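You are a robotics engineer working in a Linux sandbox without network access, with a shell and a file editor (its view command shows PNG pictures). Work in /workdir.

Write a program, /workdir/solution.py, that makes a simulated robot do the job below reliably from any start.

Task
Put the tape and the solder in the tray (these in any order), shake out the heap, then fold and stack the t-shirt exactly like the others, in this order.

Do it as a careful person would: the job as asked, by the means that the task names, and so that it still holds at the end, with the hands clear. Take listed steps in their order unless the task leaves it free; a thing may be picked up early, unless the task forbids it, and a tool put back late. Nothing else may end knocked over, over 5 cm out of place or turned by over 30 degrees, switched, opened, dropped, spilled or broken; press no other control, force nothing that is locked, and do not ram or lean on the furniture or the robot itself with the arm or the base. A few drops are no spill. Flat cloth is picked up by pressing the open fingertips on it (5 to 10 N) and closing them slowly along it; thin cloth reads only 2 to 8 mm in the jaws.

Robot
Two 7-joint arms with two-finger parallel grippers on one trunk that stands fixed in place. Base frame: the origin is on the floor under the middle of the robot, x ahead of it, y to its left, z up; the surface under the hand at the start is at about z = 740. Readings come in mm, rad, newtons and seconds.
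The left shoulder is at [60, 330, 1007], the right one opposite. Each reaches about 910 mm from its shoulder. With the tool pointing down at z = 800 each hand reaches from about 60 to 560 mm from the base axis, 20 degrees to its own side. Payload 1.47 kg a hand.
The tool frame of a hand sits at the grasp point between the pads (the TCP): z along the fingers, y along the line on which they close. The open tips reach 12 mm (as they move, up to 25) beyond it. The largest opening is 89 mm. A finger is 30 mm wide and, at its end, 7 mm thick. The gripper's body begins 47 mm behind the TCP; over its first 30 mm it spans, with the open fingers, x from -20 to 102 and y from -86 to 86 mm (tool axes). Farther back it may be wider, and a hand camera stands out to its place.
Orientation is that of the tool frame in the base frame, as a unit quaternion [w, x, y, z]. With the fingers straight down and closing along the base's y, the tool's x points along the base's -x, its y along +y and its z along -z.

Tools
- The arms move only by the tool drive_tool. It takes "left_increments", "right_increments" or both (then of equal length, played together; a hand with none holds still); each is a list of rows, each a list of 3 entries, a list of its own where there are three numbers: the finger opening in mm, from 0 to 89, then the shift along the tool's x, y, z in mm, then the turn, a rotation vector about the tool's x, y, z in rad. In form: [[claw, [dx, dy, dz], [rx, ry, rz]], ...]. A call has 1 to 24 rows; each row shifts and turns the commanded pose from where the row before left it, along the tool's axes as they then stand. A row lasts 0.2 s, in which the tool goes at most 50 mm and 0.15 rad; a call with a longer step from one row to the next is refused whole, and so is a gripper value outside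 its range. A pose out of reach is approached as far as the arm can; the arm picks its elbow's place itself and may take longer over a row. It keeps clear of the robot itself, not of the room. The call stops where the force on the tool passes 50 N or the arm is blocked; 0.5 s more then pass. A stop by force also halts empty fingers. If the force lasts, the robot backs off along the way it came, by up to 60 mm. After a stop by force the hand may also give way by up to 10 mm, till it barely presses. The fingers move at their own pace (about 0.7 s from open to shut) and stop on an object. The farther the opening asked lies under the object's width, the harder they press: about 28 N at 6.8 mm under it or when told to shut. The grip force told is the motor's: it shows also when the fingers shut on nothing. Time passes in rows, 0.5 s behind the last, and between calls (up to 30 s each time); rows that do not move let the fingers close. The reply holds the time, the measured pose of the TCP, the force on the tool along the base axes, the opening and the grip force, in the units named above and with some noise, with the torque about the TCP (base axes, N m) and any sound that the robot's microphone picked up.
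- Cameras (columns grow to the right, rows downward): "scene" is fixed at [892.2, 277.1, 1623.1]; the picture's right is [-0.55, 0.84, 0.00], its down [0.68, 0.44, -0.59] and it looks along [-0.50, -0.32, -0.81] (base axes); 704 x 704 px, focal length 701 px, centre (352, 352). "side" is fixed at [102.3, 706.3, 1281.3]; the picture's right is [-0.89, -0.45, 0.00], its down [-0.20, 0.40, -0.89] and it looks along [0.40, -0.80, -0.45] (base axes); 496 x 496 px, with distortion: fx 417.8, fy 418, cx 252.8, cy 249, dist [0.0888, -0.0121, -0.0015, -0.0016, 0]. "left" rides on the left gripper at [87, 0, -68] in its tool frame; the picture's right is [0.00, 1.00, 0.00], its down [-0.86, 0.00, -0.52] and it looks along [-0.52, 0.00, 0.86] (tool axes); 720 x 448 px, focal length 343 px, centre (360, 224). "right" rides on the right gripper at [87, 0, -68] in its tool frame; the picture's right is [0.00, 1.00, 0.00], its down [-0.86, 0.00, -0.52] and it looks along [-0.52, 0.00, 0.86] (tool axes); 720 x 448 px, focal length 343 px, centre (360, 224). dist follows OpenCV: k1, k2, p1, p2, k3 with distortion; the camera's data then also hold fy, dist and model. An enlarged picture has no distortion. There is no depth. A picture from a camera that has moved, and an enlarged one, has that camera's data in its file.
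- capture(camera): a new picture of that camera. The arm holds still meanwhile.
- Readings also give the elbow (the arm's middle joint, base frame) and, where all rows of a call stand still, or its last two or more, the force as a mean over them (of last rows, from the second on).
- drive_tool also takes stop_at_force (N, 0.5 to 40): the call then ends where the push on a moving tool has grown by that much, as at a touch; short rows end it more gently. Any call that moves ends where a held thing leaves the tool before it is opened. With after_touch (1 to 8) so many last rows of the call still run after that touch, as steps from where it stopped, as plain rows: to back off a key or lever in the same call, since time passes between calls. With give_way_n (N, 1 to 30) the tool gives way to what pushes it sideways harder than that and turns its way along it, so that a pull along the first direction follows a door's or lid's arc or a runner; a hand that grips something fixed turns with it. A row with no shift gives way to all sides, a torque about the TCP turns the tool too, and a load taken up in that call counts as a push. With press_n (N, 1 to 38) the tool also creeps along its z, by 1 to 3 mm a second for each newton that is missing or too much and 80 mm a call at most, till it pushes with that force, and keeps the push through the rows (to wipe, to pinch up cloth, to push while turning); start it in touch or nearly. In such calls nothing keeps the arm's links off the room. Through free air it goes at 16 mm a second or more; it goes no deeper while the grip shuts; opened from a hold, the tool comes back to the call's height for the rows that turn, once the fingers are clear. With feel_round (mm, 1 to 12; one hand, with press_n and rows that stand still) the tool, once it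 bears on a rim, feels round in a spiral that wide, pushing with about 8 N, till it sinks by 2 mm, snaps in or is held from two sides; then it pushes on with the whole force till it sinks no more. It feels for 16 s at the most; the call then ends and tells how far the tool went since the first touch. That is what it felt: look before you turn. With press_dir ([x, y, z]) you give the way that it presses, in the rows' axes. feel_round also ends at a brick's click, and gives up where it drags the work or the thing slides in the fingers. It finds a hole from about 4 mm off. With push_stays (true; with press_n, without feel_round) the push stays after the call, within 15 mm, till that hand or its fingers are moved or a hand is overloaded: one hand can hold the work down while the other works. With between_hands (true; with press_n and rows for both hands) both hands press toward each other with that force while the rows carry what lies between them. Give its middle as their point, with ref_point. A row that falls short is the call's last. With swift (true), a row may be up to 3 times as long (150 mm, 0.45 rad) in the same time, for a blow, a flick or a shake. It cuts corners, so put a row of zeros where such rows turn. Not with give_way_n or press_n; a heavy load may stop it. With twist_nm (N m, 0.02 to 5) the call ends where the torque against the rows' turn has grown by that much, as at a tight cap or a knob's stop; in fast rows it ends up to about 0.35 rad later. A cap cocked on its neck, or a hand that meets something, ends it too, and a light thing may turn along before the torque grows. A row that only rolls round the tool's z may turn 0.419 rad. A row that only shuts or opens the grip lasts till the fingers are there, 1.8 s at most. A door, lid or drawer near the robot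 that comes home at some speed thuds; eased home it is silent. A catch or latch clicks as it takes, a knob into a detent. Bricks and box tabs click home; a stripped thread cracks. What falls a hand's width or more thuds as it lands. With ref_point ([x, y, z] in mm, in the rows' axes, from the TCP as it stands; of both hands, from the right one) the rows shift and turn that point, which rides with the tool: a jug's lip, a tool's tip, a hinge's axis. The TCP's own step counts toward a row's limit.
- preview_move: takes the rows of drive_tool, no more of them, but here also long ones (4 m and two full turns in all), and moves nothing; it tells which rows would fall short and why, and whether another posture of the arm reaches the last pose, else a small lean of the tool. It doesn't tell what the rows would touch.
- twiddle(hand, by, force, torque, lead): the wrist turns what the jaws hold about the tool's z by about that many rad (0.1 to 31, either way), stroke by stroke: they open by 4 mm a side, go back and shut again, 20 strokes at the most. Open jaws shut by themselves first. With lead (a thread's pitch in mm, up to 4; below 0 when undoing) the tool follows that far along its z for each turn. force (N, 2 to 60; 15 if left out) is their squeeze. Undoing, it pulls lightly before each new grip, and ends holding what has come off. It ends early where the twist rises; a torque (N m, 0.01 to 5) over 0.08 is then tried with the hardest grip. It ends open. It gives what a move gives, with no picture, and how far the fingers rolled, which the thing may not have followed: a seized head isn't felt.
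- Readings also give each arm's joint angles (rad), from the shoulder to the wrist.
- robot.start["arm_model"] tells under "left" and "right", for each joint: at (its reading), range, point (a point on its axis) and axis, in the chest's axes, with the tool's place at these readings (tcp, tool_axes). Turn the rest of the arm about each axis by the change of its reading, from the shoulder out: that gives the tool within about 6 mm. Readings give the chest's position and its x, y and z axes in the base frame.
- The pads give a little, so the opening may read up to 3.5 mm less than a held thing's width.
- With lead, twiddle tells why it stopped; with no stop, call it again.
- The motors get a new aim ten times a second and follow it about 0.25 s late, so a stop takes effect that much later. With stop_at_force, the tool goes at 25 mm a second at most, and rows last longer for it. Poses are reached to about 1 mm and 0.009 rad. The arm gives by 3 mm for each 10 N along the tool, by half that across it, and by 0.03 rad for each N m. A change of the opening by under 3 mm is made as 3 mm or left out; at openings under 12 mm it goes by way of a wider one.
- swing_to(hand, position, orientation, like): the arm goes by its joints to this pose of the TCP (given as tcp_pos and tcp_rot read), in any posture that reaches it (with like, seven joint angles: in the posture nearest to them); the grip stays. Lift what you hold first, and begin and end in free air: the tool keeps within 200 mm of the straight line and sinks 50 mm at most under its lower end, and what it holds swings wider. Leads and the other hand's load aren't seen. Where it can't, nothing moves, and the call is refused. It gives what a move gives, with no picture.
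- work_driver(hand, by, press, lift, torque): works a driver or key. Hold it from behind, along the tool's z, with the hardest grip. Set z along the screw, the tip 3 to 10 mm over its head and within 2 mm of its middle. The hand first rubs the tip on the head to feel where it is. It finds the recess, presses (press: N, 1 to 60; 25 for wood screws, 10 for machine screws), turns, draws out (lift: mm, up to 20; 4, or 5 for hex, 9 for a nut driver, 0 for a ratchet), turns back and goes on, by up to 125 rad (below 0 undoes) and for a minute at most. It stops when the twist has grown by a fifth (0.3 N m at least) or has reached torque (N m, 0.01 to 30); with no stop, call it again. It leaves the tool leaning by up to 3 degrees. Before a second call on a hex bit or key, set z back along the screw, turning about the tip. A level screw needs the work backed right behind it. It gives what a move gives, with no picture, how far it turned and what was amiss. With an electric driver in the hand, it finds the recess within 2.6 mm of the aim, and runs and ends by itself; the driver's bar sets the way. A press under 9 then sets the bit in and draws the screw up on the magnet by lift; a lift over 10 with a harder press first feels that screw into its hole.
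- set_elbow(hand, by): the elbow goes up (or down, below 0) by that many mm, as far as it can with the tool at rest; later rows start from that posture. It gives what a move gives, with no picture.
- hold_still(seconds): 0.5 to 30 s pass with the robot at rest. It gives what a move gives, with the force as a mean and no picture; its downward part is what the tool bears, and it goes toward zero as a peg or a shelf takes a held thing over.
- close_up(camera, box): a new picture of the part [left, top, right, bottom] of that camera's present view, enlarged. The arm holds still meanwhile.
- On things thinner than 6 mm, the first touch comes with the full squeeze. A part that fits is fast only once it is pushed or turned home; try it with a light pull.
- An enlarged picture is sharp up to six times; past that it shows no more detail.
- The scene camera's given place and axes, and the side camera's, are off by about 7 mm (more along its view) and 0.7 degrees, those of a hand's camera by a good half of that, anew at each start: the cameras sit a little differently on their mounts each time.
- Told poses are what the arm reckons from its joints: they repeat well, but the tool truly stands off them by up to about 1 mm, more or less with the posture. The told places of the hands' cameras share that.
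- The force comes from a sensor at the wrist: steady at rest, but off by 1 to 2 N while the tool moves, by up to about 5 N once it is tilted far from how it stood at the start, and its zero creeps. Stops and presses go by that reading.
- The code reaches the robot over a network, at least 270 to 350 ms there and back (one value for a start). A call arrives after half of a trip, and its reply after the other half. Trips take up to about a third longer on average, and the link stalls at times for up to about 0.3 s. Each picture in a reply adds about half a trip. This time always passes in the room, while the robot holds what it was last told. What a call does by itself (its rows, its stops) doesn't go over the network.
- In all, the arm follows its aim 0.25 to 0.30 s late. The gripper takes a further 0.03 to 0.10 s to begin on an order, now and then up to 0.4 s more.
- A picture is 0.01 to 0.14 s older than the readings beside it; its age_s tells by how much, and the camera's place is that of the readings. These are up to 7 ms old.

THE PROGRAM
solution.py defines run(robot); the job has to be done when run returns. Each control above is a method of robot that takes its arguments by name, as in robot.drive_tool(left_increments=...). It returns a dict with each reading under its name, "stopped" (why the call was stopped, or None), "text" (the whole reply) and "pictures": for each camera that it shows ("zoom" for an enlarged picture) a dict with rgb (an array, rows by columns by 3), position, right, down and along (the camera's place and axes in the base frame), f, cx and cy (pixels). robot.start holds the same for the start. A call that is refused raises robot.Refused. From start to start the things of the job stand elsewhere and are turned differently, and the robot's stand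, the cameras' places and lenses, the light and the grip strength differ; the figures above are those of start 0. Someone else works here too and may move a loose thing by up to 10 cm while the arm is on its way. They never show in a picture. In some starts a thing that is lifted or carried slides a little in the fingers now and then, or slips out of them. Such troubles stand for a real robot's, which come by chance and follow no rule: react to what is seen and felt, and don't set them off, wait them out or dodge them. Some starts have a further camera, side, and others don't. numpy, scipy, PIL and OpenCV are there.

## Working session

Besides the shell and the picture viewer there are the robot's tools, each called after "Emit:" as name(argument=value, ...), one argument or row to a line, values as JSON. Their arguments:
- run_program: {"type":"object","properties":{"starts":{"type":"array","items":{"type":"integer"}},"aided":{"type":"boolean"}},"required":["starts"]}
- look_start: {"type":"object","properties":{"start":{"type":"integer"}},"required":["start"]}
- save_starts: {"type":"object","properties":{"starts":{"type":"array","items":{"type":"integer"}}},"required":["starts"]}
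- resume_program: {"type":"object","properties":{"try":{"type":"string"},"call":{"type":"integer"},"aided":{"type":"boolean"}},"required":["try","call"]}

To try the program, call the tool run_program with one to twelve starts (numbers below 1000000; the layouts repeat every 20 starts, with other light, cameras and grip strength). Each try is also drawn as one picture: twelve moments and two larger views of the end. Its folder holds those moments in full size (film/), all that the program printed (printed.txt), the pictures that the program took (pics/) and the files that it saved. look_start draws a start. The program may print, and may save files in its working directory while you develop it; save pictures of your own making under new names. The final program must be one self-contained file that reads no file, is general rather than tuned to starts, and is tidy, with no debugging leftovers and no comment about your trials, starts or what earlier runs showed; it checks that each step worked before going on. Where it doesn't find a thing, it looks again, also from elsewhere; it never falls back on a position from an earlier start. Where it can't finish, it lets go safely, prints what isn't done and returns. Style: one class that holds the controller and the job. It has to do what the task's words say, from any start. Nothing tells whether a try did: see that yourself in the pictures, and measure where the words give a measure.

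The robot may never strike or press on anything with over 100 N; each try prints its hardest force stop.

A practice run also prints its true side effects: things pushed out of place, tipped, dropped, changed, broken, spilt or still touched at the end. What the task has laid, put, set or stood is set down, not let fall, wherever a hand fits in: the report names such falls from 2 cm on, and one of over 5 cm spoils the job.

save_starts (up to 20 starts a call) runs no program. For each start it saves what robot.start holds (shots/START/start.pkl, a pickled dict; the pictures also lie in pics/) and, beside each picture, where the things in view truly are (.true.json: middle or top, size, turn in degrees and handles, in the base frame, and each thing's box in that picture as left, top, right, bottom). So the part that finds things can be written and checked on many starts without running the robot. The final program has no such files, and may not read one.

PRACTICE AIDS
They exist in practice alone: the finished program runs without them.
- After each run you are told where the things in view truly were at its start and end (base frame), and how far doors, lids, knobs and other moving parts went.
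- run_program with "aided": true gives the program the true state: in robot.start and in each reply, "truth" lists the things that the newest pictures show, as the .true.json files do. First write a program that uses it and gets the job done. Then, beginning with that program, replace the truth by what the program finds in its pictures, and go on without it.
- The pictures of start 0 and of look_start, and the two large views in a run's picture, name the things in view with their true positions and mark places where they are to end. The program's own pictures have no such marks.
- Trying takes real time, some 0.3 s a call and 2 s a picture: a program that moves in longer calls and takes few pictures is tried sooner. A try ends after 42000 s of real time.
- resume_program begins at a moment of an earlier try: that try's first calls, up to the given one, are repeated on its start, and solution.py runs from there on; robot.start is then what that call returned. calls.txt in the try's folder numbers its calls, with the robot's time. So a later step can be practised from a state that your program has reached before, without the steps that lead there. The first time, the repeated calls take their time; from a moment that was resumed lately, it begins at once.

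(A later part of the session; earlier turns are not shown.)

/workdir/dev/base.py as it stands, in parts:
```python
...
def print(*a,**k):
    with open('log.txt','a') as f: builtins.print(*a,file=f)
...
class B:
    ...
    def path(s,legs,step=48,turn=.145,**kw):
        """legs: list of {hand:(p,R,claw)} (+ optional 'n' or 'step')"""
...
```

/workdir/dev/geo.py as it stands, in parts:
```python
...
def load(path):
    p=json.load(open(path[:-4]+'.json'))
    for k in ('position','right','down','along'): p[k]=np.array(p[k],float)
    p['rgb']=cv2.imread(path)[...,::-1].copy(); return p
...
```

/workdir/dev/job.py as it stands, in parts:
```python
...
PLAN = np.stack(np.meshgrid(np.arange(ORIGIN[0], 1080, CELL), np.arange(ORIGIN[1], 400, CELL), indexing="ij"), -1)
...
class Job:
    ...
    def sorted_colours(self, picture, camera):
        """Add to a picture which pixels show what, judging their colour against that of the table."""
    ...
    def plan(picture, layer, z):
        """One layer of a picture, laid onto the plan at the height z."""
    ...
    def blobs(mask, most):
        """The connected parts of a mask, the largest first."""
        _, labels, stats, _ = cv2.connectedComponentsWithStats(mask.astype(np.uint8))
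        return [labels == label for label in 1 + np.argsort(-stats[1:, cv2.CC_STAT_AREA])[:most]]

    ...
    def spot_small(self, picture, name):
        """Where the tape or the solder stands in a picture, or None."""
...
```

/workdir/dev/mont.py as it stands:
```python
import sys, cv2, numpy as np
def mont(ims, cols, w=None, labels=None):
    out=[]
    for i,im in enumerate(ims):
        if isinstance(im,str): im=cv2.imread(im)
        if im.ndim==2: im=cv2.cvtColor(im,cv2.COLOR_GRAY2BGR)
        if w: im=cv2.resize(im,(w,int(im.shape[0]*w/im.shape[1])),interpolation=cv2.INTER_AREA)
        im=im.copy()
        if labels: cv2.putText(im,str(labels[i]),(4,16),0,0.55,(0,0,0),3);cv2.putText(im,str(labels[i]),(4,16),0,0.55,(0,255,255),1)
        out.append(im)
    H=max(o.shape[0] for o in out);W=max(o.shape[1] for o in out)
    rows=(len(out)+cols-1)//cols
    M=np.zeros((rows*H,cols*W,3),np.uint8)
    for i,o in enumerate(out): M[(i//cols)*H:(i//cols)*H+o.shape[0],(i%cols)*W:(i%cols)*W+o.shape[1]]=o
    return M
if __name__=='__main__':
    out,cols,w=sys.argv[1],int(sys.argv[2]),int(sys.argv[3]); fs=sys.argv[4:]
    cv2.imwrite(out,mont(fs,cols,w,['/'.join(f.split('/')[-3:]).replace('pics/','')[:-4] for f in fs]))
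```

```bash
cd /workdir; sed -n 520,1050p dev/job.py
```

```text
            wound = np.any(abs(np.array(self.now[hand + "_joint angles"])[[0, 4, 5, 6]] - [0, 0, 1.3, 0]) > 1)
            if wound or norm(self.pos(hand) - views[hand][0]) > 25:
                self.swing(hand, *views[hand])
        self.call("hold_still", seconds=0.5)
        return self.shirt_mask([self.picture(hand) for hand in HANDS])

    def find_pile(self, z=PILE_TOP - 10):
        """Measure the pile from above, at the height of its outline: middle, heading of the collar, length and width."""
        around = np.array([530, -670]) if self.pile is None else self.pile[0]
        for place in (at(around - [45, 0], 1210), at(around - [120, 0], 1280), [450, -520, 1290], [460, -680, 1270]):
            self.move("right", place, tool(0, 32), 89, step=90, swift=True)
            mask = self.plan(self.picture("right"), "cloth", z) > 0.5
            for blob in self.blobs(ndimage.binary_opening(mask, iterations=3), 3):
                blob = ndimage.binary_fill_holes(blob)
                centre, size, angle = cv2.minAreaRect(self.outline(blob).astype(np.float32))
                if (260 < min(size) < 350 and 340 < max(size) < 440 and blob.sum() * CELL ** 2 > 0.78 * np.prod(size)
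                        and centre[1] < -280):
                    self.pile = (np.array(centre), wrap(angle, 90), np.array([max(size), min(size)]))
                    return self.pile
        raise Trouble("the pile was not found")

    # ---------------------------------------------------------------- handling cloth

    def pinch_lean(self, hand, point, along):
        """Azimuth and tilt that reach a point on the table with the fingers closing most nearly across a heading."""
        bearing = self.bearing(hand, point)
        least = 0 if SIDE[hand] * point[1] > -60 or point[0] > 520 else 30 if SIDE[hand] * point[1] > -200 else 35
        options = [(bearing + turn, tilt) for tilt in range(least, 60, 5) for turn in range(-150, 151, 5)
                   if abs(turn) <= (45 if least else 90 if tilt else 150)
                   and self.stretch(hand, *self.touching(point, bearing + turn, tilt, 40)[:2]) < 634]
        if not options:
            raise Trouble(f"the {hand} hand cannot reach the cloth")
        return min(options, key=lambda lean: abs(wrap(lean[0] - along, 180)) + 0.05 * abs(wrap(lean[0] - along))
                   + lean[1] + 0.02 * abs(lean[0] - bearing))

    @staticmethod
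    def touching(point, azimuth, tilt, opening, lift=0.0):
        """The pose in which the fingertips stand on a point of the table, or some way above it."""
        length, (cosine, sine) = tip_length(opening), unit(tilt)
        back = (length + 0.4 * max(lift - 30, 0)) * sine - 10 * min(1, tilt / 15)
        return at(point - unit(azimuth) * back, TABLE + lift + length * cosine + 15 * sine), tool(azimuth, tilt), opening

    def pinch(self, grips, opening=50, lift=0.0, drift=None, before=(), over=110):
        """Pinch up the cloth at {hand: (point, heading of the fingers' broad side)}.

        A hand with a drift moves that way as it shuts, so that its finger on that side leaves the cloth where it is."""
        leans = {hand: self.pinch_lean(hand, *grip) for hand, grip in grips.items()}

        def leg(width, above):
            return {hand: self.touching(grips[hand][0] + (drift or {}).get(hand, 0) * (opening - width) / 2,
                                        *leans[hand], width, lift + above) for hand in grips}

        approach = [*before, dict(leg(opening, over), step=90)]
        if len(grips) == 2:
            self.go(*approach, swift=True)
            for hand in HANDS:
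                if abs(self.now[hand + "_joint angles"][0]) > 1.9:
                    self.move(hand, leg(opening, 260)[hand][0])
                    self.swing(hand, self.pos(hand), *leans[hand])
            approach = approach[-1:]
        for deeper in (0, 2):
            self.go(*approach, dict(leg(opening, 12), step=40), *(leg(opening * part, -deeper) for part in (1, 0.5, 0)),
                    swift=True)
            grips = {hand: grip for hand, grip in grips.items() if self.width(hand) < THINNEST}
            if not grips:
                return
            approach = [leg(0, 25)] + [leg(opening, 25)] * 3
        self.check_hold(*grips)

    def check_hold(self, *hands):
        for hand in hands:
            if self.width(hand) < THINNEST:
                raise Trouble(f"the {hand} hand holds no cloth")

    @staticmethod
    def in_reach(hand, point):
        """A point on the table, brought straight toward the robot if the hand cannot pinch that far out."""
        ahead = np.sqrt(max(REACH ** 2 - (point[1] - SHOULDER[hand][1]) ** 2, 0))
        return np.array([min(point[0], SHOULDER[hand][0] + ahead), point[1]])

    def let_go(self, *hands, sweep=(0, 0)):
        """Open and rise; a sweep of the opening fingers wipes the pinched ridge flat."""
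        ends = {hand: self.pos(hand) + at(sweep, 4) for hand in hands}
        self.go({hand: (self.pos(hand) + [0, 0, 4], None, 30) for hand in hands},
                {hand: (ends[hand] + [0, 0, 4], None, 30) for hand in hands} | {"step": 20},
                {hand: (ends[hand] + [0, 0, 50] - self.axes(hand)[:, 2] * 50, None, 40) for hand in hands})

    def set_down(self):
        """Bring what is still held down onto the table, and let go there."""
        holding = [hand for hand in HANDS if self.claw[hand] == 0 and THINNEST <= self.width(hand) < 30]
        for hand in HANDS:
            if hand not in holding:
                with self.trying("setting down"):
                    self.move(hand, self.pos(hand) + [0, 0, 30], opening=40)
                    if holding and max(self.pos(other)[2] for other in holding) > 830:
                        self.move(hand, [420, 420 * SIDE[hand], 1150], tool(0, 30), step=90, swift=True)
        if not holding:
            return
        middle = np.mean([self.pos(hand) for hand in holding], 0)
        if middle[2] > 830 or middle[0] < NEAR_EDGE + 60:
            places = [{hand: self.pos(hand) - middle + [x, 20, z] for hand in holding}
                      for x, z in ((430, max(middle[2], 1150)), (560, 950), (680, TABLE + 45))]
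            with self.trying("setting down"):
                self.go(*({hand: (point, self.easy(hand, point), None) for hand, point in place.items()}
                          for place in places), step=60, swift=True)
        with self.trying("setting down"):
            self.let_go(*holding)

    def both(self, left, right, least=0, **extra):
        return dict(left=(left, self.easy("left", left, least), None),
                    right=(right, self.easy("right", right, least), None), **extra)

    @staticmethod
    def shakes(points, count):
        """Legs that jerk the hands down from their points and up again."""
        return [dict({hand: (np.asarray(point) - [0, 0, drop], None, None) for hand, point in points.items()}, step=140)
                for drop in (110, 0) * count]

    def tauten(self, most):
        """Draw the hands apart until the cloth between them is taut; gives their distance."""
        left, right = self.pos("left"), self.pos("right")
        apart = (left - right) / norm(left - right) * most / 2
        self.go({"left": (left + apart, None, None), "right": (right - apart, None, None)}, step=6, stop_at_force=2.5)
        self.check_hold(*HANDS)
        return norm(self.pos("left") - self.pos("right"))

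    def between(self, start, end, count, least=0):
        """Legs that take both hands from one pair of points to another."""
        start, end = np.array(start, float), np.array(end, float)
        return [self.both(*(start + (end - start) * part), least) for part in np.arange(1, count + 1) / count]

    # ---------------------------------------------------------------- shaking out

    def loose_corners(self, mask, sleeves):
        """Corners to hang the shirt by, the best first: free sleeves, then what juts out of a heap or lies nearest."""
        tips, edge, shoulder = self.tips(mask), self.outline(mask), SHOULDER["right"][:2]
        heaped = mask.sum() * CELL ** 2 < 100000
        tips = tips[np.argsort(-norm(tips - PLAN[mask].mean(0)) if heaped else tips[:, 0])]
        corners = []
        for tip in [*sorted(sleeves, key=lambda sleeve: sleeve[0]), *tips]:
            if (norm(tip - shoulder) < 810 and tip[0] > NEAR_EDGE + 5 and tip[1] < 365
                    and all(norm(tip - other) > 60 for other in corners)):
                corners.append(tip)
        edge = edge[edge[:, 0] > NEAR_EDGE + 20]
        return corners + [edge[np.argmin(norm(edge - shoulder))]] * 2

    def shake_loose(self, mask, tip):
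        """Hang the shirt by a corner, take its lowest corner too, shake it and lay it down between them."""
        point, into = self.inside(mask, tip, 20)
        bearing = self.bearing("right", point)
        self.move("left", [420, 400, 1150], tool(0, 30), 60, step=90, swift=True)
        self.pinch({"right": (point, bearing + wrap(into - bearing, 180))}, 60)
        start, top, low = self.pos("right") + [0, 0, 150], np.array([480, 0, 1580]), np.array([480, -440, 940])
        side = np.array([450, 170, 1530])
        rise = [start + (top - start) * part for part in (0, 0.33, 0.66, 1)]
        fall = [side + (low - side) * part for part in (0, 0.33, 0.66, 1)]
        self.go(*({"right": (point, self.easy("right", point), None), "step": 80} for point in rise),
                *self.shakes({"right": top}, 3), swift=True)
        self.check_hold("right")
        self.go(*({"right": (point, self.easy("right", point, 20), None), "step": 55} for point in fall),
                {"left": ([480, 170, 1120], tool(-25, 32), 60), "step": 90}, swift=True)
        mask, _ = self.shirt_mask([self.picture("left")])
        edge = self.outline(mask)
        tip = edge[np.argmax(edge[:, 1])]
        length = norm(tip - low[:2]) + low[2] - TABLE
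        self.pinch({"left": self.inside(mask, tip, 16)}, 44)
        half = np.array([0, np.clip(length - 170, 300, 640) / 2, 0])
        middle = np.array([480, -110, 1230])
        self.go(*self.between([self.pos(hand) for hand in HANDS], [middle + half, middle - half], 2), step=80, swift=True)
        half[1] = self.tauten(260) / 2 - 8
        near, far = np.array([330, -110, 1190]), np.array([760, -110, TABLE + 38])
        self.go(self.both(middle + half, middle - half), *self.shakes({"left": middle + half, "right": middle - half}, 2),
                self.both(near + half, near - half),
                *self.between([near + half, near - half], [far + half, far - half], 3), step=60, swift=True)
        self.let_go(*HANDS)

    def pinch_pair(self, points, opening=40):
        """Pinch two points, the first with the left hand, closing along the line between them."""
        along = heading(points[0] - points[1]) - 90
        self.pinch({hand: (point, along) for hand, point in zip(HANDS, points)}, opening, -1)

    def span(self):
        """Middle, heading and half length of the line from the right hand to the left, and how each is turned to it."""
        left, right = (self.pos(hand) for hand in HANDS)
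        across = 90 + wrap(heading(left - right) - 90)
        twists = {hand: wrap(heading(self.axes(hand)[:, 1]) + 180 - across) for hand in HANDS}
        return (left + right) / 2, across, norm(left - right) / 2, twists

    def pair(self, middle, across, radius, twists, **extra):
        """A leg that has the hands on both sides of a middle, turned along with the line between them."""
        points = {hand: np.asarray(middle) + at(unit(across) * radius * SIDE[hand], 0) for hand in HANDS}
        return dict({hand: (point, self.easy(hand, point, 0, across - 90 + twists[hand]), None)
                     for hand, point in points.items()}, **extra)

    def hoist(self, top, goal, reach):
        """Legs that lift what both hands hold to a top, turning the line between them to a heading."""
        start, across, radius, twists = self.span()
        return [self.pair(start + (top - start) * part, goal + (across - goal) * rest,
                          reach + (radius - 8 - reach) * rest ** 2, twists)
                for part, rest in ((0.1, 1), (0.3, 0.75), (0.5, 0.5), (0.75, 0.25), (1, 0))]

    def change_hands(self, radius):
        """Set the two corners down one behind the other, and take each with the other hand."""
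        _, across, _, twists = self.span()
        near = 1 if across > 90 else -1
        goal = 90 + 90 * near
        end, top = np.array([545, 0, TABLE + 34]), np.array([-55, 190 * near, 480])
        self.go(*self.hoist(end + top, goal - 20 * near, 175),
                *(self.pair(end + top * [part, part, part ** 2], goal - 20 * near * part ** 2,
                            radius + (175 - radius) * part, twists) for part in (0.66, 0.33, 0)), step=70, swift=True)
        self.check_hold(*HANDS)
        points = [self.pos(hand)[:2] + self.axes(hand)[:2, 2] * 20 + [0, 8 * near] for hand in HANDS[::-1]]
        self.let_go(*HANDS)
        self.go({hand: (self.pos(hand) + [0, 170 * SIDE[hand], 20], None, None) for hand in HANDS},
                {hand: (at(point + [0, 170 * SIDE[hand]], 880), tool(0, 10), None) for hand, point in zip(HANDS, points)},
                step=100, swift=True)
        self.pinch_pair(points, 50)

    def take_sleeves(self, points):
        """Take both sleeves, the first with the left hand; where the arms would cross, by a change of hands."""
        if points[0][1] - points[1][1] > -60 and all(
                norm(point - SHOULDER[hand][:2]) < REACH for hand, point in zip(HANDS, points)):
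            self.pinch_pair(points, 44)
        else:
            self.pinch_pair(points[::-1], 44)
            self.change_hands(225)

    def shake(self, top, reach):
        """Lift the shirt by two corners and draw it taut; gives legs that shake it, and a maker of further legs."""
        twists = self.span()[3]
        self.go(*self.hoist(top, 90, reach), step=80, swift=True)
        radius = self.tauten(240) / 2 - 5

        def leg(x, z, step):
            return self.pair([x, MIDLINE, z], 90, radius, twists, step=step)

        return radius, leg, [leg(*top[::2], 50), *self.shakes({hand: top + [0, radius * SIDE[hand], 0] for hand in HANDS}, 2)]

    def lay_out(self):
        """Shake the shirt by its cuffs and lay it toward the robot; gives the corners of its hem."""
        _, leg, shakes = self.shake(np.array([520, MIDLINE, 1440]), 260)
        self.go(*shakes, leg(670, 1420, 52), leg(820, 1380, 54), leg(825, 1330, 55), leg(800, 1260, 80),
                leg(650, 1130, 70), leg(480, 950, 85), leg(400, TABLE + 36, 60), swift=True)
        self.check_hold(*HANDS)
        self.let_go(*HANDS)
        return self.hem_grips(self.survey()[0])

    def hem_grips(self, mask):
        hem = np.percentile(PLAN[mask][:, 0], 97)
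        tips = [self.tip_near(mask, [hem, MIDLINE + 240 * side], 45 * side, 120) for side in (1, -1)]
        if np.any(abs(tips[0] - tips[1] - [0, 470]) > [130, 80]):
< truncated lines 252-260 >
...ends)]
        self.go(*shakes, leg(240, 1470, 25), *(leg(x, z, 45) for x, z in way),
                *({hand: self.touching(end, *lean, 0, lift) for hand, end, lean in zip(HANDS, ends, leans)}
                  for lift in (25, 6)), step=40, swift=True)
        self.check_hold(*HANDS)
        self.let_go(*HANDS)

    def flat_shape(self, mask):
        """The shape of the shirt if it lies flat and straight, hem away, with at most its sleeves' ends turned in."""
        if mask.sum() * CELL ** 2 < 295000:
            return None
        shape = np.array([HEM - 350, MIDLINE, 90, 0, 900])
        for _ in range(2):
            across, up = self.on_shirt(self.outline(mask), shape)
            sides = [(abs(up - 190) < 150) & (across * side > 0) for side in (1, -1)]
            hem = (abs(across) < 120) & (up < 150)
            if min(part.sum() for part in sides + [hem]) < 60:
                return None
            slope, offset = np.mean([np.polyfit(up[part], across[part], 1) for part in sides], 0)
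            middle = 350 + np.median(up[hem])
            shape = np.array([*self.placed([offset + slope * middle, middle], shape), shape[2] - np.degrees(slope), 0, 900])
        across, up = self.on_shirt(PLAN, shape)
        model = self.layers(shape, ORIGIN, CELL, mask.shape) > 0
        sleeves = model & (abs(across) > PATTERN["armpit"][0]) & (up > 350)
        wrong = (model != mask) & (PLAN[..., 0] > NEAR_EDGE) & ~sleeves
        smooth = ndimage.distance_transform_edt(wrong).max() * CELL < 21
        in_place = abs(shape[2] - 90) < 6 and np.all(abs(self.placed([0, 0], shape) - [HEM - 8, MIDLINE]) < 32)
        return shape if smooth and in_place and min(across[mask].max(), -across[mask].min()) > 260 else None

    def face_down(self, shape, letters):
        """Whether the part of a shape that is not turned over by its crease shows the shirt's back."""
        print_turned_over = np.array([0, 140]) @ unit(shape[3]) > shape[4]
        return (letters > 1500) == print_turned_over

    def shake_out(self):
        """Shake the shirt out until it lies ready for folding, face down; gives its mask and its shape."""
        troubled, misses = False, 0
        for _ in range(24):
            mask, letters = self.survey()
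            shape = self.flat_shape(mask)
            if shape is not None and letters < 1500:
                return mask, shape
            shape, match = self.fit_shape(mask) if shape is None else (shape, 1)
            sleeves = self.sleeve_ends(mask, shape) if match > 0.75 else []
            try:
                if match > 0.86 and len(sleeves) == 2 and norm(sleeves[0] - sleeves[1]) > 560 and not troubled:
                    order = 1 if self.face_down(shape, letters) else -1
                    self.take_sleeves([self.inside(mask, tip, 20)[0] for tip in sleeves[::order]])
                    self.pinch_pair(self.lay_out(), 44)
                    self.drape()
                    misses = 0
                else:
                    misses += 1
                    self.shake_loose(mask, self.loose_corners(mask, sleeves)[misses % 2 if misses > 2 else 0])
                troubled = False
            except Trouble as trouble:
                print(f"shaking out: {trouble}")
                troubled = True
                self.set_down()
        raise Trouble("the shirt would not lie flat")

    # ---------------------------------------------------------------- folding

    def turn_over(self, starts, ends, leans, lift=8, most=300):
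        """Carry what the hands hold from its starts to its ends, just so high that the cloth below hangs slack."""
        legs = []
        for part, rise in ((0.5, 0.46), (0.66, 0.34), (1, 0)):
            legs.append({})
            for hand, end in ends.items():
                start, (goal, axes, _) = at(starts[hand], TABLE + 30), self.touching(end, *leans[hand], 0, lift)
                turn = Rotation.from_matrix(self.axes(hand).T @ axes).as_rotvec() * part ** 2
                legs[-1][hand] = (start + (goal - start) * part + [0, 0, min(most, rise * norm(goal - start))],
                                  self.axes(hand) @ Rotation.from_rotvec(turn).as_matrix(), None)
        self.go(*legs, step=40)
        self.check_hold(*ends)

    def fold_side(self, mask, shape, side):
        """Fold a side of the flat shirt in, with its sleeve, by the corner of the hem and the sleeve's end."""
        far, near = HANDS[::side]
        out, up = unit(shape[2]) * side, unit(shape[2] + 90)
        sleeve = self.tip_near(mask, self.placed([320 * side, 520], shape), heading(out + 0.4 * up), 90)
        corner = self.tip_near(mask, self.placed([PATTERN["hem"][0] * side, 0], shape), heading(out - up))
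        grips = {far: corner - out * 12 + up * 20, near: self.inside(mask, sleeve, 18)[0]}
        ends = {hand: grips[hand] + out * (2 * (CREASES[0] - (grips[hand] - shape[:2]) @ out) + slack)
                for hand, slack in ((far, 0), (near, 58))}
        nearer = self.in_reach(far, ends[far]) - ends[far]
        grips[far], ends[far] = grips[far] + nearer, ends[far] + nearer
        self.pinch({near: (grips[near], heading(out))}, 40,
                   before=[{near: ([400, -40 * side, 950], tool(80 * side, 5), None), "step": 90}], over=70)
        way = [{near: (at(grips[near] + (ends[near] - grips[near]) * part, TABLE + z), tool(heading(out), 40), None)}
               for part, z in ((0.17, 85), (0.34, 100), (0.5, 85))]
        self.pinch({far: (grips[far], shape[2] - 90)}, 40, -1.5, {far: -out}, way)
        self.call("set_elbow", hand=far, by=100)
        self.turn_over(grips, ends, {far: self.pinch_lean(far, ends[far], shape[2] - 90), near: (heading(out), 22)},
                       most=105)
        self.let_go(far, sweep=-out * 10)
        aside = np.array([640, 260 * side, 1000])
        self.move(far, aside, self.easy(far, aside), step=90, swift=True)
        self.let_go(near)

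    def fold_hem(self, mask, shape, slant):
        """Fold the lower part of the narrowed shirt up onto its shoulders, about a line that has the hem's slant."""
        up, grips, drift, ends = unit(shape[2] + 90), {}, {}, {}
        for hand in HANDS:
            out = unit(shape[2]) * SIDE[hand]
            tip = self.tip_near(mask, self.placed([SIDE[hand] * FOLDED[1] / 2, 0], shape), heading(out - up))
            grips[hand], drift[hand] = self.in_reach(hand, tip - out * 14 + up * 18), -out
            across, above = self.on_shirt(grips[hand], shape)
            ends[hand] = grips[hand] - out * 18 + up * 2 * (CREASES[1] + slant * across - above)
        self.pinch({hand: (grips[hand], shape[2] - 90) for hand in HANDS}, 44, 1, drift)
        self.turn_over({hand: self.pos(hand) for hand in HANDS}, ends, {hand: (shape[2] - 90, 10) for hand in HANDS}, 30)
        self.let_go(*HANDS)

    def side_edge(self, mask, shape, side):
        """How far from the shirt's middle its edge runs on one side: at the least, typically and at the most."""
        across, up = self.on_shirt(self.outline(mask), shape)
        return np.percentile(side * across[(side * across > 60) & (up > 60) & (up < 570)], [5, 50, 98])

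    def fold(self, mask, shape):
        """Fold the flat shirt to the size of those on the pile; gives its mask."""
        across, up = self.on_shirt(self.outline(mask), shape)
        hem = (abs(across) < 200) & (up < 100)
        slant = np.polyfit(across[hem], up[hem], 1)[0]
        for side in (1, -1):
            self.fold_side(mask, shape, side)
            mask, _ = self.survey()
            least, _, most = self.side_edge(mask, shape, side) - FOLDED[1] / 2
            if least < -45 or most > 26:
                raise Trouble("a side did not fold straight")
        self.fold_hem(mask, shape, slant)
        mask, _ = self.survey()
        if mask.sum() * CELL ** 2 > 1.1 * np.prod(FOLDED):
            raise Trouble("the hem did not fold over")
        return mask

    # ---------------------------------------------------------------- stacking

    def fetch_pile(self, goal):
        """Draw the pile along under the pressed fingertips, until it is seen near the goal."""
        for _ in range(4):
            centre, angle, size = self.find_pile()
            self.pile_home = self.pile_home or (centre, angle)
            if norm(centre - goal) < 30:
                return
            end, end_angle = goal + (goal - centre) / norm(goal - centre) * 20, np.clip(angle, -2, 6)
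            with self.trying("pile"):
                self.drag((centre, angle), (end, end_angle), PILE_TOP, 82, 10)
                self.pile = (goal, end_angle, size)
        raise Trouble("the pile could not be brought within reach of both hands")

    def return_pile(self):
        """Push the pile by its lowest shirt, with both fingertips, until it is seen where it was."""
        home, home_angle = self.pile_home
        for _ in range(5):
            centre, angle, size = self.find_pile(PILE_TOP + 5)
            way = home - centre
            if norm(way) < 25:
                return
            slant = wrap(heading(way) - angle, 90)
            inward = heading(way) - slant
            depth = FOLDED[int(abs(wrap(inward - angle, 180)) > 45)] / 2
            end = home - way / norm(way) * (70 if norm(way) > 150 else 5)
            turn = np.clip(home_angle - angle, -norm(way) / 25, norm(way) / 25)

            def behind(middle, turn, gap, z):
                point = middle - turned([depth + 18 + gap, depth * np.tan(np.radians(slant))], inward + turn)
                return {"right": (at(point, z), tool(inward + turn + 180, -10), 76)}

            with self.trying("pile"):
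                self.go(behind(centre, 0, 40, 920), behind(centre, 0, 40, TABLE + 36))
                self.go(behind(centre, 0, 40, TABLE + 10), step=8, stop_at_force=3)
                z = self.pos("right")[2] + 3
                self.go(behind(centre, 0, 0, z), behind(end, turn, 0, z), behind(end, turn, 40, z),
                        dict(behind(end, turn, 40, 900), step=48), step=22)
                self.pile = (end, angle + turn, size)
        raise Trouble("the pile is not back in its place")

    def stack(self, mask):
        """Hang the folded shirt by its fold and lay it onto the pile, the collar first."""
        cloth, points = PLAN[mask], []
        for hand in HANDS:
            tip = self.tip_near(mask, cloth.mean(0) + [170, 140 * SIDE[hand]], 45 * SIDE[hand], 120)
            y = SIDE[hand] * (np.max(SIDE[hand] * cloth[cloth[:, 0] > tip[0] - 35, 1]) - 24)
            points.append(np.array([cloth[abs(cloth[:, 1] - y) < 3, 0].max() - 17, y]))
        across = heading(points[0] - points[1])
        self.pinch({hand: (point, across + 180) for hand, point in zip(HANDS, points)},
                   60, 4, {hand: unit(across + 90) for hand in HANDS})
        start, across, radius, twists = self.span()
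        centre, angle, _ = self.pile
        end = centre - unit(angle) * (FOLDED[0] / 2 - 43)
        legs = [self.pair(start + [-40, 0, 150], across, radius, twists),
                self.pair(at(start[:2] - [20, 0], PILE_TOP + 420), across, radius + 2, twists)]
        for out, height, step in ((335, 410, 36), (335, 360, 12), (280, 315, 20), (185, 222, 25), (85, 125, 25), (0, 45, 25)):
            legs.append(self.pair(at(end + unit(angle) * out, PILE_TOP + height), angle + 90, radius + 2, twists, step=step))
        self.go(*legs)
        self.check_hold(*HANDS)
        self.let_go(*HANDS)

    def flaws(self):
        """Look at the shirt on the pile; names the ways in which it does not lie like the others."""
        centre, angle, _ = self.pile
        self.go({"left": ([440, 150, 1150], tool(-10, 30), None)},
                {"right": (at(centre - [45, 0], 1210), tool(0, 32), 89)}, step=90, swift=True)
        picture = self.picture("right")
        cloth, letters = (self.plan(picture, layer, PILE_TOP + 16) > 0.5 for layer in ("cloth", "letters"))
        mask = ndimage.binary_fill_holes(self.blobs(ndimage.binary_opening(cloth, iterations=3), 1)[0])
        letters = turned(PLAN[letters & ndimage.binary_erosion(mask, iterations=12)] - centre, -angle)
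        if len(letters) < 300:
            return ["its front does not show"]
        edge = turned(self.outline(mask) - centre, -angle)
        low, high = edge.min(0), edge.max(0)
        sides = [np.median(side * edge[(abs(edge[:, 0]) < 140) & (side * edge[:, 1] > 0), 1]) for side in (1, -1)]
        along, across = (np.percentile(letters, 2, 0) + np.percentile(letters, 98, 0)) / 2
        checks = {"it is too long or too wide": np.all(high - low < np.add(FOLDED, 21)),
                  "it juts out over the pile": np.all(np.maximum(high, -low) < np.divide(FOLDED, 2) + 21),
                  "something sticks out": max(high[1] - sides[0], -low[1] - sides[1]) < 14,
                  "its collar is out of place": -35 < along < 25 and abs(across - (sides[0] - sides[1]) / 2) < 20}
        return [flaw for flaw, absent in checks.items() if not absent]

    def clear_pile(self):
        """Lift the shirt off the pile, if it lies there, and put it down on the free part of the table."""
        centre, angle, _ = self.pile
        self.move("left", [420, 420, 1150], tool(0, 30), step=90, swift=True)
        self.pinch({"right": (centre - unit(angle) * 110, angle)}, 70, PILE_TOP - TABLE + 4)
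        top = at(self.pos("right"), 1330)
        self.move("right", top, self.easy("right", top))
        self.set_down()

    # ---------------------------------------------------------------- the job

    def do_shirt(self):
        for patience in range(5, 0, -1):
            fetched = False
            with self.trying("shirt"):
                mask = self.fold(*self.shake_out())
                fetched = True
                self.fetch_pile(np.array([480, self.outline(mask)[:, 1].min() - 205]))
                self.stack(self.survey()[0])
                flaws = self.flaws()
                if not flaws:
                    return
                raise Trouble(", ".join(flaws))
            self.set_down()
            if fetched and patience > 1:
                with self.trying("shirt"):
                    self.clear_pile()
                self.return_pile()
        raise Trouble("the shirt is not neatly folded and stacked")

    def run(self):
        with self.trying("Not done"):
            self.swing("left", [480, 300, 1080], 0, 25)
            self.swing("right", [450, -200, 1100], 20, 25)
            self.stow()
            self.find_pile()
            self.tray_home = self.find_tray(self.tray[0])
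            self.slide_tray(*TRAY_PARKED)
            self.do_shirt()
        if self.pile_home:
            with self.trying("Not done"):
                self.return_pile()
        if self.tray_home:
            with self.trying("Not done"):
                self.slide_tray(*self.tray_home)


def run(robot):
    Job(robot).run()
```

```bash
cd /workdir; python3 dev/mont.py /tmp/m17.png 2 720 runs/035_start17/pics/135_right.png runs/035_start17/pics/137_right.png runs/035_start17/pics/024_right.png runs/035_start17/pics/029_right.png; head -60 runs/035_start17/log.txt | cut -c1-150; cat dev/devjob.py
```

```text
1 run/swing 0 r2(+2) c3.9  l[481,300,1080] w88.9 F[0,0,0] q[0.4,-0.5,-0.2,2.4,-0.2,0.9,0.2] 
2 run/swing 0 r4(+2) c7.7  r[450,-200,1100] w88.9 F[0,0,0] q[0.3,-0.6,-0.0,2.3,0.0,0.9,-0.0] 
3 capture {'camera': 'right'} +1
     {'top_z': 859.0, 'own_corners': [[774, -246, 742], [634, -275, 741], [749, -133, 742], [731, -308, 741]], 'lies_open': 0.13, 'neck': [512, -209, 
4 run/stow 8 r7(+2) c11.7  r[472,141,951] w88.9 F[0,0,0] q[0.7,0.6,0.3,1.3,-0.2,1.3,-0.3] 
5 capture {'camera': 'right'} +1
6 capture {'camera': 'right'} +1
7 stow/hover 8 r11(+2) c16.5  r[388,-23,828] w88.9 F[0,0,0] q[0.5,0.2,0.3,2.3,-0.1,0.7,-0.5] 
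8 capture {'camera': 'right'} +1
9 stow/carry 1 r12(+1) c18.9  r[386,-32,788] w77.9 F[0,0,0] q[0.5,0.2,0.3,2.4,-0.1,0.6,-0.4] 
10 stow/carry 3 r14(+1) c20.7  r[386,-31,766] w77.9 F[0,0,0] q[0.5,0.3,0.2,2.4,-0.1,0.5,-0.4] 
11 stow/carry 1 r15(+2) c22.8  r[386,-31,766] w52.8 F[0,0,0] q[0.5,0.3,0.2,2.4,-0.1,0.5,-0.4] 
12 stow/carry 6 r18(+3) c25.1  r[468,169,812] w52.8 F[0,0,0] q[0.7,0.8,0.2,1.4,-0.2,1.0,-0.3] 
13 stow/carry 5 r21(+3) c28.2 stopped in row 5 (right hand): the force on the tool changed by as much as was a r[469,169,769] w52.8 F[0,0,1] q[0.7,0.8
14 stow/carry 1 r22(+1) c29.5  r[469,169,769] w63.1 F[0,0,0] q[0.7,0.8,0.2,1.4,-0.2,0.9,-0.3] 
15 run/stow 4 r23(+1) c31.4  r[469,168,950] w73.3 F[0,0,0] q[0.7,0.7,0.3,1.2,-0.2,1.3,-0.3] 
16 run/stow 1 r24(+1) c32.5  r[463,155,950] w88.9 F[0,0,0] q[0.7,0.6,0.3,1.3,-0.2,1.3,-0.3] 
17 capture {'camera': 'right'} +1
18 capture {'camera': 'right'} +1
19 capture {'camera': 'right'} +1
20 stow/search 10 r28(+2) c37.4  r[399,-200,1121] w88.9 F[0,1,0] q[0.4,-0.7,0.0,2.4,-0.0,1.1,0.0] 
21 capture {'camera': 'right'} +1
22 stow/hover 11 r31(+2) c41.2  r[367,-387,831] w88.9 F[0,0,0] q[0.5,-0.4,-0.8,2.8,-0.4,0.7,-1.2] 
23 capture {'camera': 'right'} +1
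24 stow/carry 1 r32(+1) c42.9  r[358,-396,793] w63.8 F[0,0,0] q[0.5,-0.3,-0.8,2.8,-0.4,0.5,-1.2] 
25 stow/carry 3 r33(+1) c44.9  r[357,-396,767] w63.8 F[0,0,0] q[0.6,-0.1,-0.9,2.8,-0.2,0.4,-1.3] 
26 stow/carry 1 r35(+1) c46.8  r[357,-396,767] w38.8 F[0,0,0] q[0.6,-0.1,-0.9,2.8,-0.2,0.4,-1.3] 
27 stow/carry 12 r36(+1) c48.6 stopped in row 5 (right hand): the held thing left the tool; the commanded pose  r[390,-244,814] w13.7 F[0,0,0] q[0.8,-
## solder: stopped in row 5 (right hand): the held thing left the tool; the commanded pose is now the measured one
28 run/stow 3 r37(+1) c50.2  r[390,-244,950] w23.6 F[0,0,0] q[0.7,-0.5,-0.4,2.5,-0.2,1.1,-0.8] 
29 run/stow 9 r39(+2) c53.0  r[464,154,949] w88.9 F[0,0,0] q[1.0,0.6,-0.2,1.3,0.1,1.3,-0.4] 
30 capture {'camera': 'right'} +1
31 capture {'camera': 'right'} +1
32 capture {'camera': 'right'} +1
33 stow/search 10 r43(+2) c57.9  r[399,-201,1121] w88.9 F[0,0,0] q[0.8,-0.8,-0.3,2.4,-0.3,1.1,0.2] 
34 capture {'camera': 'right'} +1
35 stow/search 7 r45(+1) c60.9  r[420,-450,1100] w88.9 F[0,0,0] q[0.4,-0.8,-0.5,2.4,-0.5,1.1,0.4] 
36 capture {'camera': 'right'} +1
37 stow/hover 15 r48(+2) c65.5  r[318,-332,830] w88.9 F[0,0,0] q[0.9,-0.8,-1.0,2.9,-0.8,1.0,-0.7] 
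38 capture {'camera': 'right'} +1
## solder: it is no longer there
39 run/stow 3 r50(+1) c67.7  r[319,-330,951] w88.9 F[0,0,0] q[0.9,-1.0,-0.7,2.7,-0.6,1.4,-0.7] 
40 run/stow 11 r52(+2) c70.8  r[464,154,949] w88.9 F[0,0,0] q[1.3,0.7,-0.6,1.3,0.3,1.3,-0.6] 
41 capture {'camera': 'right'} +1
42 capture {'camera': 'right'} +1
43 capture {'camera': 'right'} +1
44 stow/search 10 r56(+2) c75.8  r[400,-201,1118] w88.9 F[-1,0,0] q[1.1,-0.9,-0.5,2.4,-0.5,1.2,0.4] 
45 capture {'camera': 'right'} +1
46 stow/search 7 r58(+2) c79.1  r[420,-451,1101] w88.9 F[0,0,0] q[0.7,-0.9,-0.6,2.3,-0.7,1.3,0.6] 
47 capture {'camera': 'right'} +1
48 stow/hover 15 r61(+3) c83.7  r[317,-330,830] w88.9 F[0,0,0] q[1.1,-1.2,-1.2,2.9,-1.1,1.3,-0.5] 
49 capture {'camera': 'right'} +1
## solder: it is no longer there
50 run/stow 3 r63(+1) c85.8  r[317,-330,950] w88.9 F[0,0,0] q[1.1,-1.2,-0.8,2.7,-0.8,1.6,-0.5] 
51 run/stow 11 r65(+2) c89.6  r[463,156,947] w88.9 F[0,0,0] q[1.1,0.6,-0.4,1.3,0.2,1.3,-0.5] 
52 capture {'camera': 'right'} +1
53 capture {'camera': 'right'} +1
54 capture {'camera': 'right'} +1
55 stow/search 10 r69(+2) c94.9  r[397,-201,1120] w88.9 F[0,0,0] q[0.9,-0.8,-0.4,2.4,-0.4,1.1,0.4] 
56 capture {'camera': 'right'} +1
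import sys,time,pickle,builtins,os
sys.path.insert(0,'/workdir/dev')
import job
from job import *
import show
def log(*a):
    with open('log.txt','a') as f: builtins.print(*a,file=f)
def say(*a): builtins.print(*a); log('##',*a)
job.print=say
def I(v): return np.round(np.asarray(v,float)).astype(int).tolist()
class Dev(Job):
    def __init__(s,robot,load=None):
        super().__init__(robot); s.t0=s.t=time.time(); s.n=0; s.k=0; s.truth=robot.start.get('truth')
        if load:
            s.__dict__.update(pickle.load(open(f'/workdir/runs/{load}/state.pkl','rb'))); s.save()
            for h in HANDS: s.claw[h]=0 if s.width(h)<12 else s.width(h)
    def save(s): pickle.dump({k:getattr(s,k) for k in ('pile','pile_home','tray','tray_home','wood')},open('state.pkl','wb'))
    def call(s,control,**a):
        r=super().call(control,**a); t=time.time(); s.n+=1; s.truth=r.get('truth') or s.truth
        who=[f.function for f in __import__('inspect').stack()[1:7] if f.function not in('drive','go','move','call','<genexpr>','<listcomp>','drag')][:2]
        if 'left_tcp_pos' in r:
            hands=[h for h in HANDS if h+'_increments' in a or a.get('hand')==h] or HANDS
            extra=[l[:230] for l in r['text'].split('\n') if not l.startswith(('clock','left_','right_','chest','stopped')) and 'allow a turn' not in l]
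            log(s.n,'/'.join(who[::-1]),len(a.get(hands[0]+'_increments',[])),'r%.0f(+%.0f) c%.1f'%(t-s.t0,t-s.t,r['clock']),(r['stopped'] or '')[:80],' | '.join('%s%s w%.1f F%s q%s'%(h[0],I(s.pos(h)),s.width(h),I(r[h+'_wrist_force']),np.round(r[h+'_joint angles'],1).tolist()) for h in hands).replace(', ',','),extra or '')
        else:
            log(s.n,control,a,'+%.0f'%(t-s.t))
            for x in r.get('truth') or []:
                if x['name']=='red t-shirt' and x['neck']!=getattr(s,'neck',0): s.neck=x['neck']; log('    ',{k:(I(v) if isinstance(v,list) else v) for k,v in x.items() if k in('own_corners','neck','lies_open','top_z')})
        s.t=t; return r
    def thing(s,name): return [t for t in s.truth or [] if t['name']==name and 'centre' in t]
    def shirt_mask(s,pics):
        m,L=super().shirt_mask(pics); s.mask=m; s.im=show.rgbplan(s,pics); s.k+=1; s.shape=None; s.pts=[]; s.draw(); log('   mask',s.k,'area',m.sum()*4,'letters',L); return m,L
    def draw(s):
        if hasattr(s,'im'): cv2.imwrite('see%02d.png'%s.k,show.draw(s,s.im,s.mask,s.shape,s.pts))
    def fit_shape(s,m):
        sh,q=super().fit_shape(m); s.shape=sh; s.draw(); log('   fit',I(sh),round(q,3)); return sh,q
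    def pinch(s,grips,*a,**k):
        if hasattr(s,'im'): s.pts+=[g[0] for g in grips.values()]; s.draw()
        log('   pinch',{h:(I(g[0]),I(g[1]),I(s.pinch_lean(h,*g))) for h,g in grips.items()},a[:1]); return super().pinch(grips,*a,**k)
    def tauten(s,*a,**k):
        g=super().tauten(*a,**k); log('   taut',g); return g
    def find_pile(s,*a):
        p=super().find_pile(*a); log('   pile',I(p[0]),round(p[1],1),I(p[2]),[(I(t['centre']),t.get('turn')) for t in s.truth or [] if 'folded' in t['name'] and 'centre' in t]); return p
    def side_edge(s,*a):
        e=super().side_edge(*a); log('   edge',a[2],I(e)); return e
    def flat_shape(s,m):
        r=super().flat_shape(m)
        if r is not None: s.shape=r; s.draw(); log('   flat',np.round(r,1).tolist())
        return r
    def flaws(s):
        f=super().flaws(); log('## stacked',f); return f
    cap=1e9
    def survey(s):
        if s.now['clock']>s.cap: raise Capped
        s.save(); return super().survey()
class Capped(Exception): pass
```

View /tmp/m17.png

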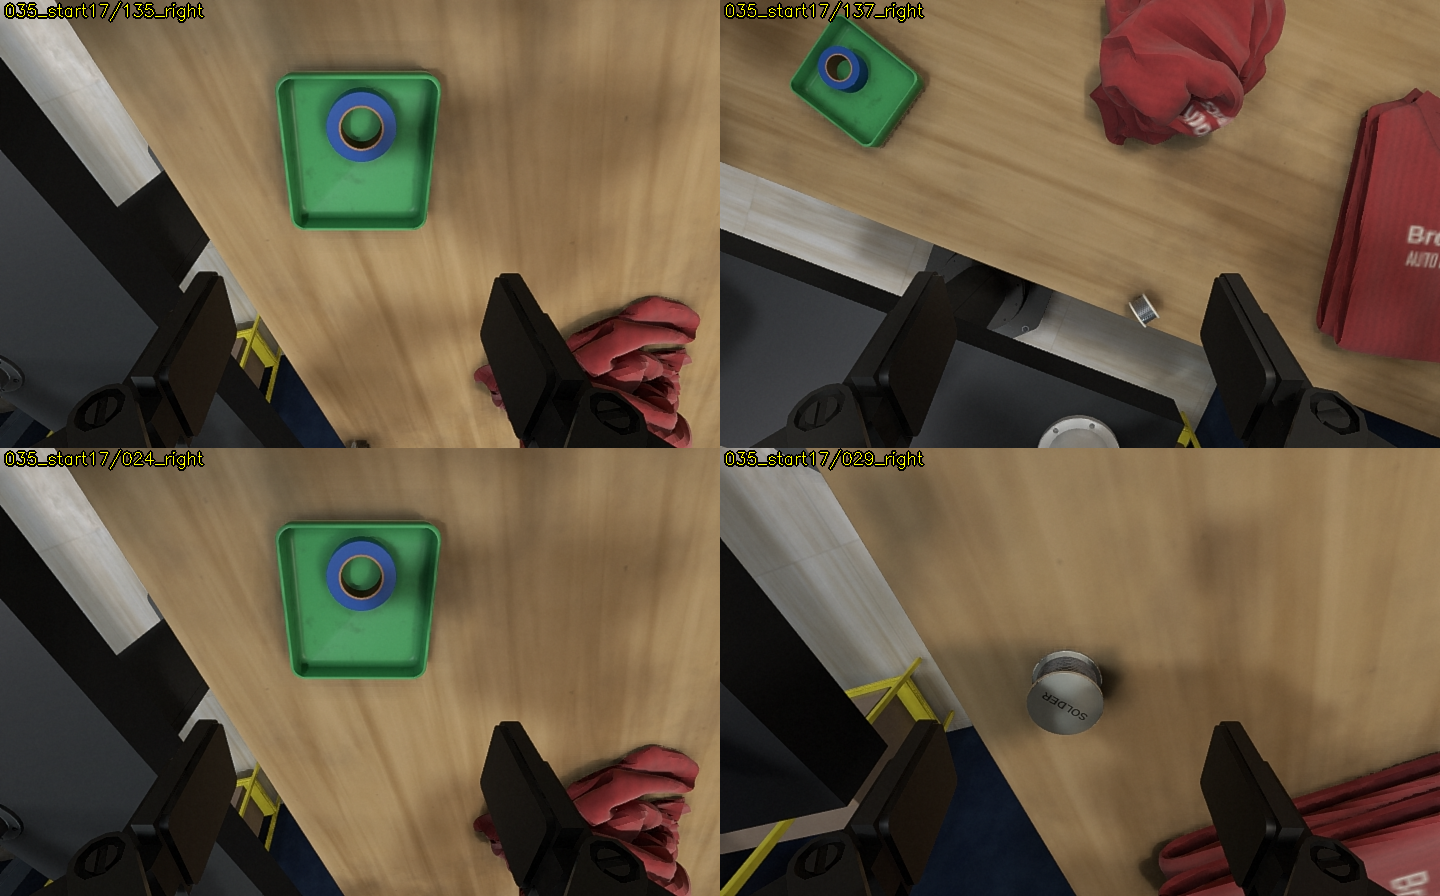

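```bash
cd /workdir; python3 dev/mont.py /tmp/m17.png 2 720 runs/035_start17/pics/140_right.png runs/035_start17/pics/142_right.png runs/035_start17/pics/046_right.png runs/035_start17/pics/048_right.png; cat runs/035_start17/printed.txt | head; sed -n 765,785p dev/job.py; cat dev/geo.py | head -40
```

```text
solder: stopped in row 5 (right hand): the held thing left the tool; the commanded pose is now the measured one
solder: it is no longer there
solder: it is no longer there
solder: it is no longer there
solder: it is no longer there
solder: it is no longer there
solder: it is no longer there
solder: it is no longer there
solder: it is no longer there
solder: it is no longer there
        return self.hem_grips(self.survey()[0])

    def hem_grips(self, mask):
        hem = np.percentile(PLAN[mask][:, 0], 97)
        tips = [self.tip_near(mask, [hem, MIDLINE + 240 * side], 45 * side, 120) for side in (1, -1)]
        if np.any(abs(tips[0] - tips[1] - [0, 470]) > [130, 80]):
            raise Trouble("the corners of the hem do not lie free")
        return [self.in_reach(hand, self.inside(mask, tip, 24)[0]) for hand, tip in zip(HANDS, tips)]

    def drape(self):
        """Shake the shirt by its hem, let it hang before the table and draw it up over the edge like a tablecloth."""
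        radius, leg, shakes = self.shake(np.array([340, MIDLINE, 1470]), 195)
        way = ((240, 1290), (420, 1220), (590, 1060), (730, 880))
        ends = [np.array([HEM - 26, MIDLINE + SIDE[hand] * radius]) for hand in HANDS]
        leans = [self.pinch_lean(hand, end, 0) for hand, end in zip(HANDS, ends)]
        self.go(*shakes, leg(240, 1470, 25), *(leg(x, z, 45) for x, z in way),
                *({hand: self.touching(end, *lean, 0, lift) for hand, end, lean in zip(HANDS, ends, leans)}
                  for lift in (25, 6)), step=40, swift=True)
        self.check_hold(*HANDS)
        self.let_go(*HANDS)

import numpy as np, cv2, json, pickle
def load(path):
    p=json.load(open(path[:-4]+'.json'))
    for k in ('position','right','down','along'): p[k]=np.array(p[k],float)
    p['rgb']=cv2.imread(path)[...,::-1].copy(); return p
def project(p,P):
    d=np.asarray(P,float)-p['position']; z=d@p['along']
    x=(d@p['right'])/z; y=(d@p['down'])/z
    if 'dist' in p:
        k1,k2,p1,p2,k3=p['dist']; r=x*x+y*y; g=1+k1*r+k2*r*r+k3*r**3
        x,y=x*g+2*p1*x*y+p2*(r+2*x*x), y*g+p1*(r+2*y*y)+2*p2*x*y
    u=p['f']*x+p['cx']; v=p.get('fy',p['f'])*y+p['cy']
    u=np.where(z>1,u,-1e4)
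    return np.stack([u,v],-1)
def back(p,u,v,z):
    d=p['along']+p['right']*(u-p['cx'])/p['f']+p['down']*(v-p['cy'])/p['f']
    return p['position']+d*(z-p['position'][2])/d[2]
def ortho(p,z=740,x0=150,x1=1150,y0=-1000,y1=500,s=2.0,grid=True):
    xs=np.arange(x1,x0,-s); ys=np.arange(y1,y0,-s)
    X,Y=np.meshgrid(xs,ys,indexing='ij')
    uv=project(p,np.stack([X,Y,np.full_like(X,z)],-1)).astype(np.float32)
    im=cv2.remap(p['rgb'],uv[...,0]-.5,uv[...,1]-.5,cv2.INTER_LINEAR)[...,::-1].copy()
    if grid:
        for x in range(int(np.ceil(x0/100))*100,x1,100):
            r=int((x1-x)/s); im[r,::3]=255; cv2.putText(im,str(x),(2,r-2),0,.4,(0,255,255),1)
        for y in range(int(np.ceil(y0/100))*100,y1,100):
            c=min(int((y1-y)/s),im.shape[1]-1); im[::3,c]=255; cv2.putText(im,str(y),(c+2,12),0,.4,(0,255,255),1)
    return im
```

View /tmp/m17.png

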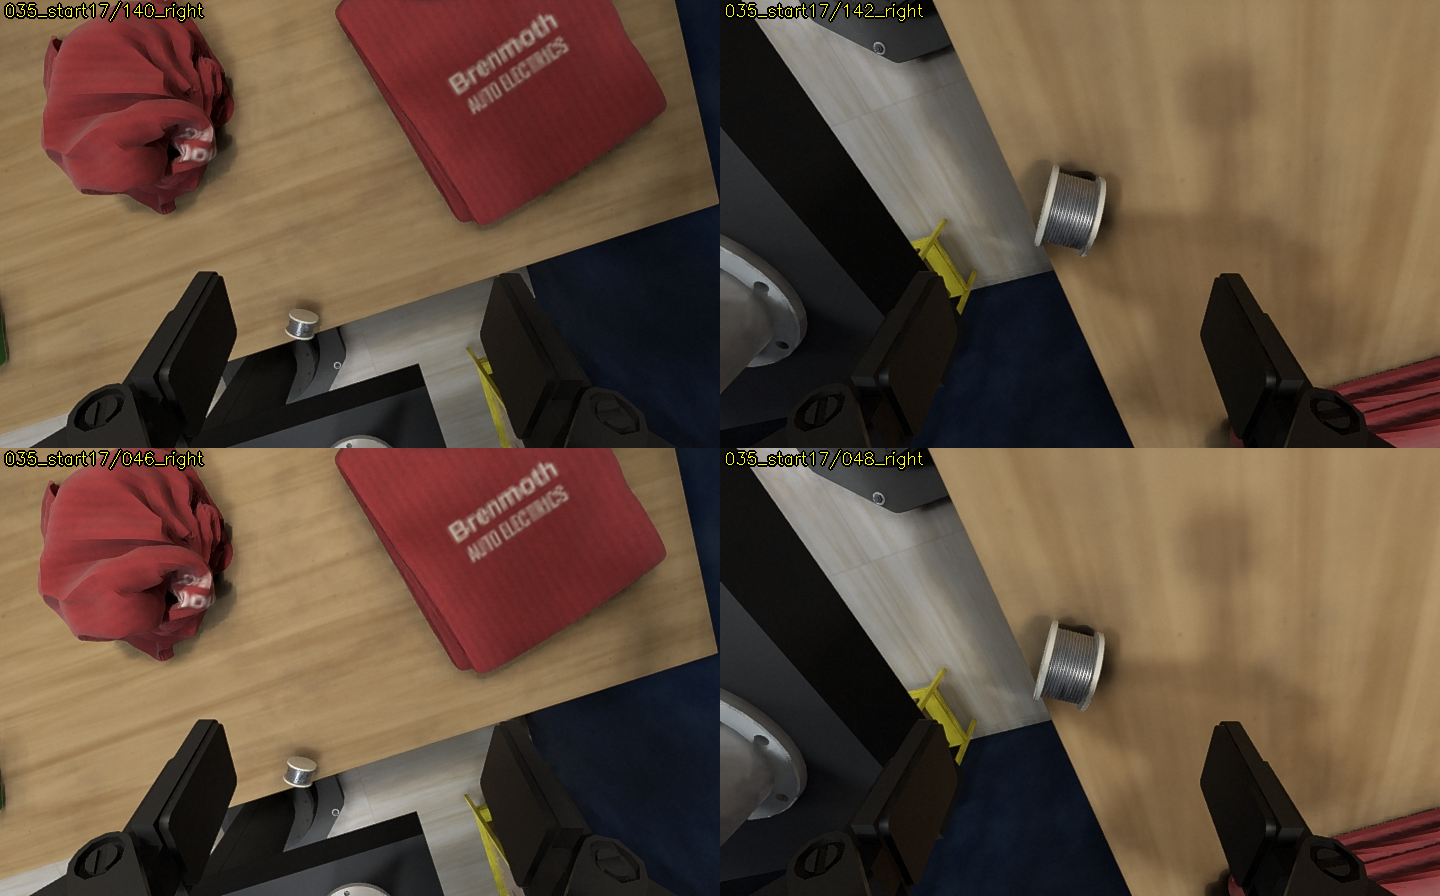

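```bash
cd /workdir; cat > /tmp/t17.py <<'E'
import sys; sys.path.insert(0,'/workdir/dev')
from job import *; import geo
class R: start={}
j=Job(R()); out=[]
for n in ('137','140','142','029'):
    p=j.sorted_colours(geo.load(f'runs/035_start17/pics/{n}_right.png'),'right')
    im=p['rgb'][...,::-1].copy(); im[p['solder']]=(255,0,255); out.append(im)
    print(n,j.spot_small(p,'solder'),p['position'])
    for b in j.blobs(j.plan(p,'solder',765)>.5,4):
        d=ndimage.distance_transform_edt(ndimage.binary_fill_holes(b))*2
        print('   ',b.sum()*4/1600,PLAN[b].mean(0).round(),d.max()*2/40)
cv2.imwrite('/tmp/m17.png',np.vstack([np.hstack(out[:2]),np.hstack(out[2:])]))
E
python3 /tmp/t17.py
```

```text
137 None [ 447.7 -183.3 1217.2]
    16.115 [ 259. -311.] 2.2022715545545237
    15.79 [265. 111.] 2.2022715545545237
    0.1275 [476. 158.] 0.1
    0.085 [ 301. -522.] 0.3
140 [ 317.66666667 -331.66666667] [ 467.2 -465.  1200. ]
    13.605 [ 258. -451.] 2.4
    1.5975 [297.  62.] 0.8062257748298549
    0.6 [ 319. -332.] 0.7211102550927978
    0.5025 [ 276. -203.] 0.3605551275463989
142 None [ 343.  -252.1  898. ]
    4.62 [ 275. -289.] 1.5
    0.01 [ 398. -474.] 0.1
029 [ 357.2 -396.4] [ 393.1 -304.3  898.3]
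    2.6925 [ 287. -318.] 1.2041594578792296
    0.855 [ 359. -392.] 0.9
    0.1225 [ 546. -619.] 0.3
    0.115 [ 208. -433.] 0.31622776601683794
```

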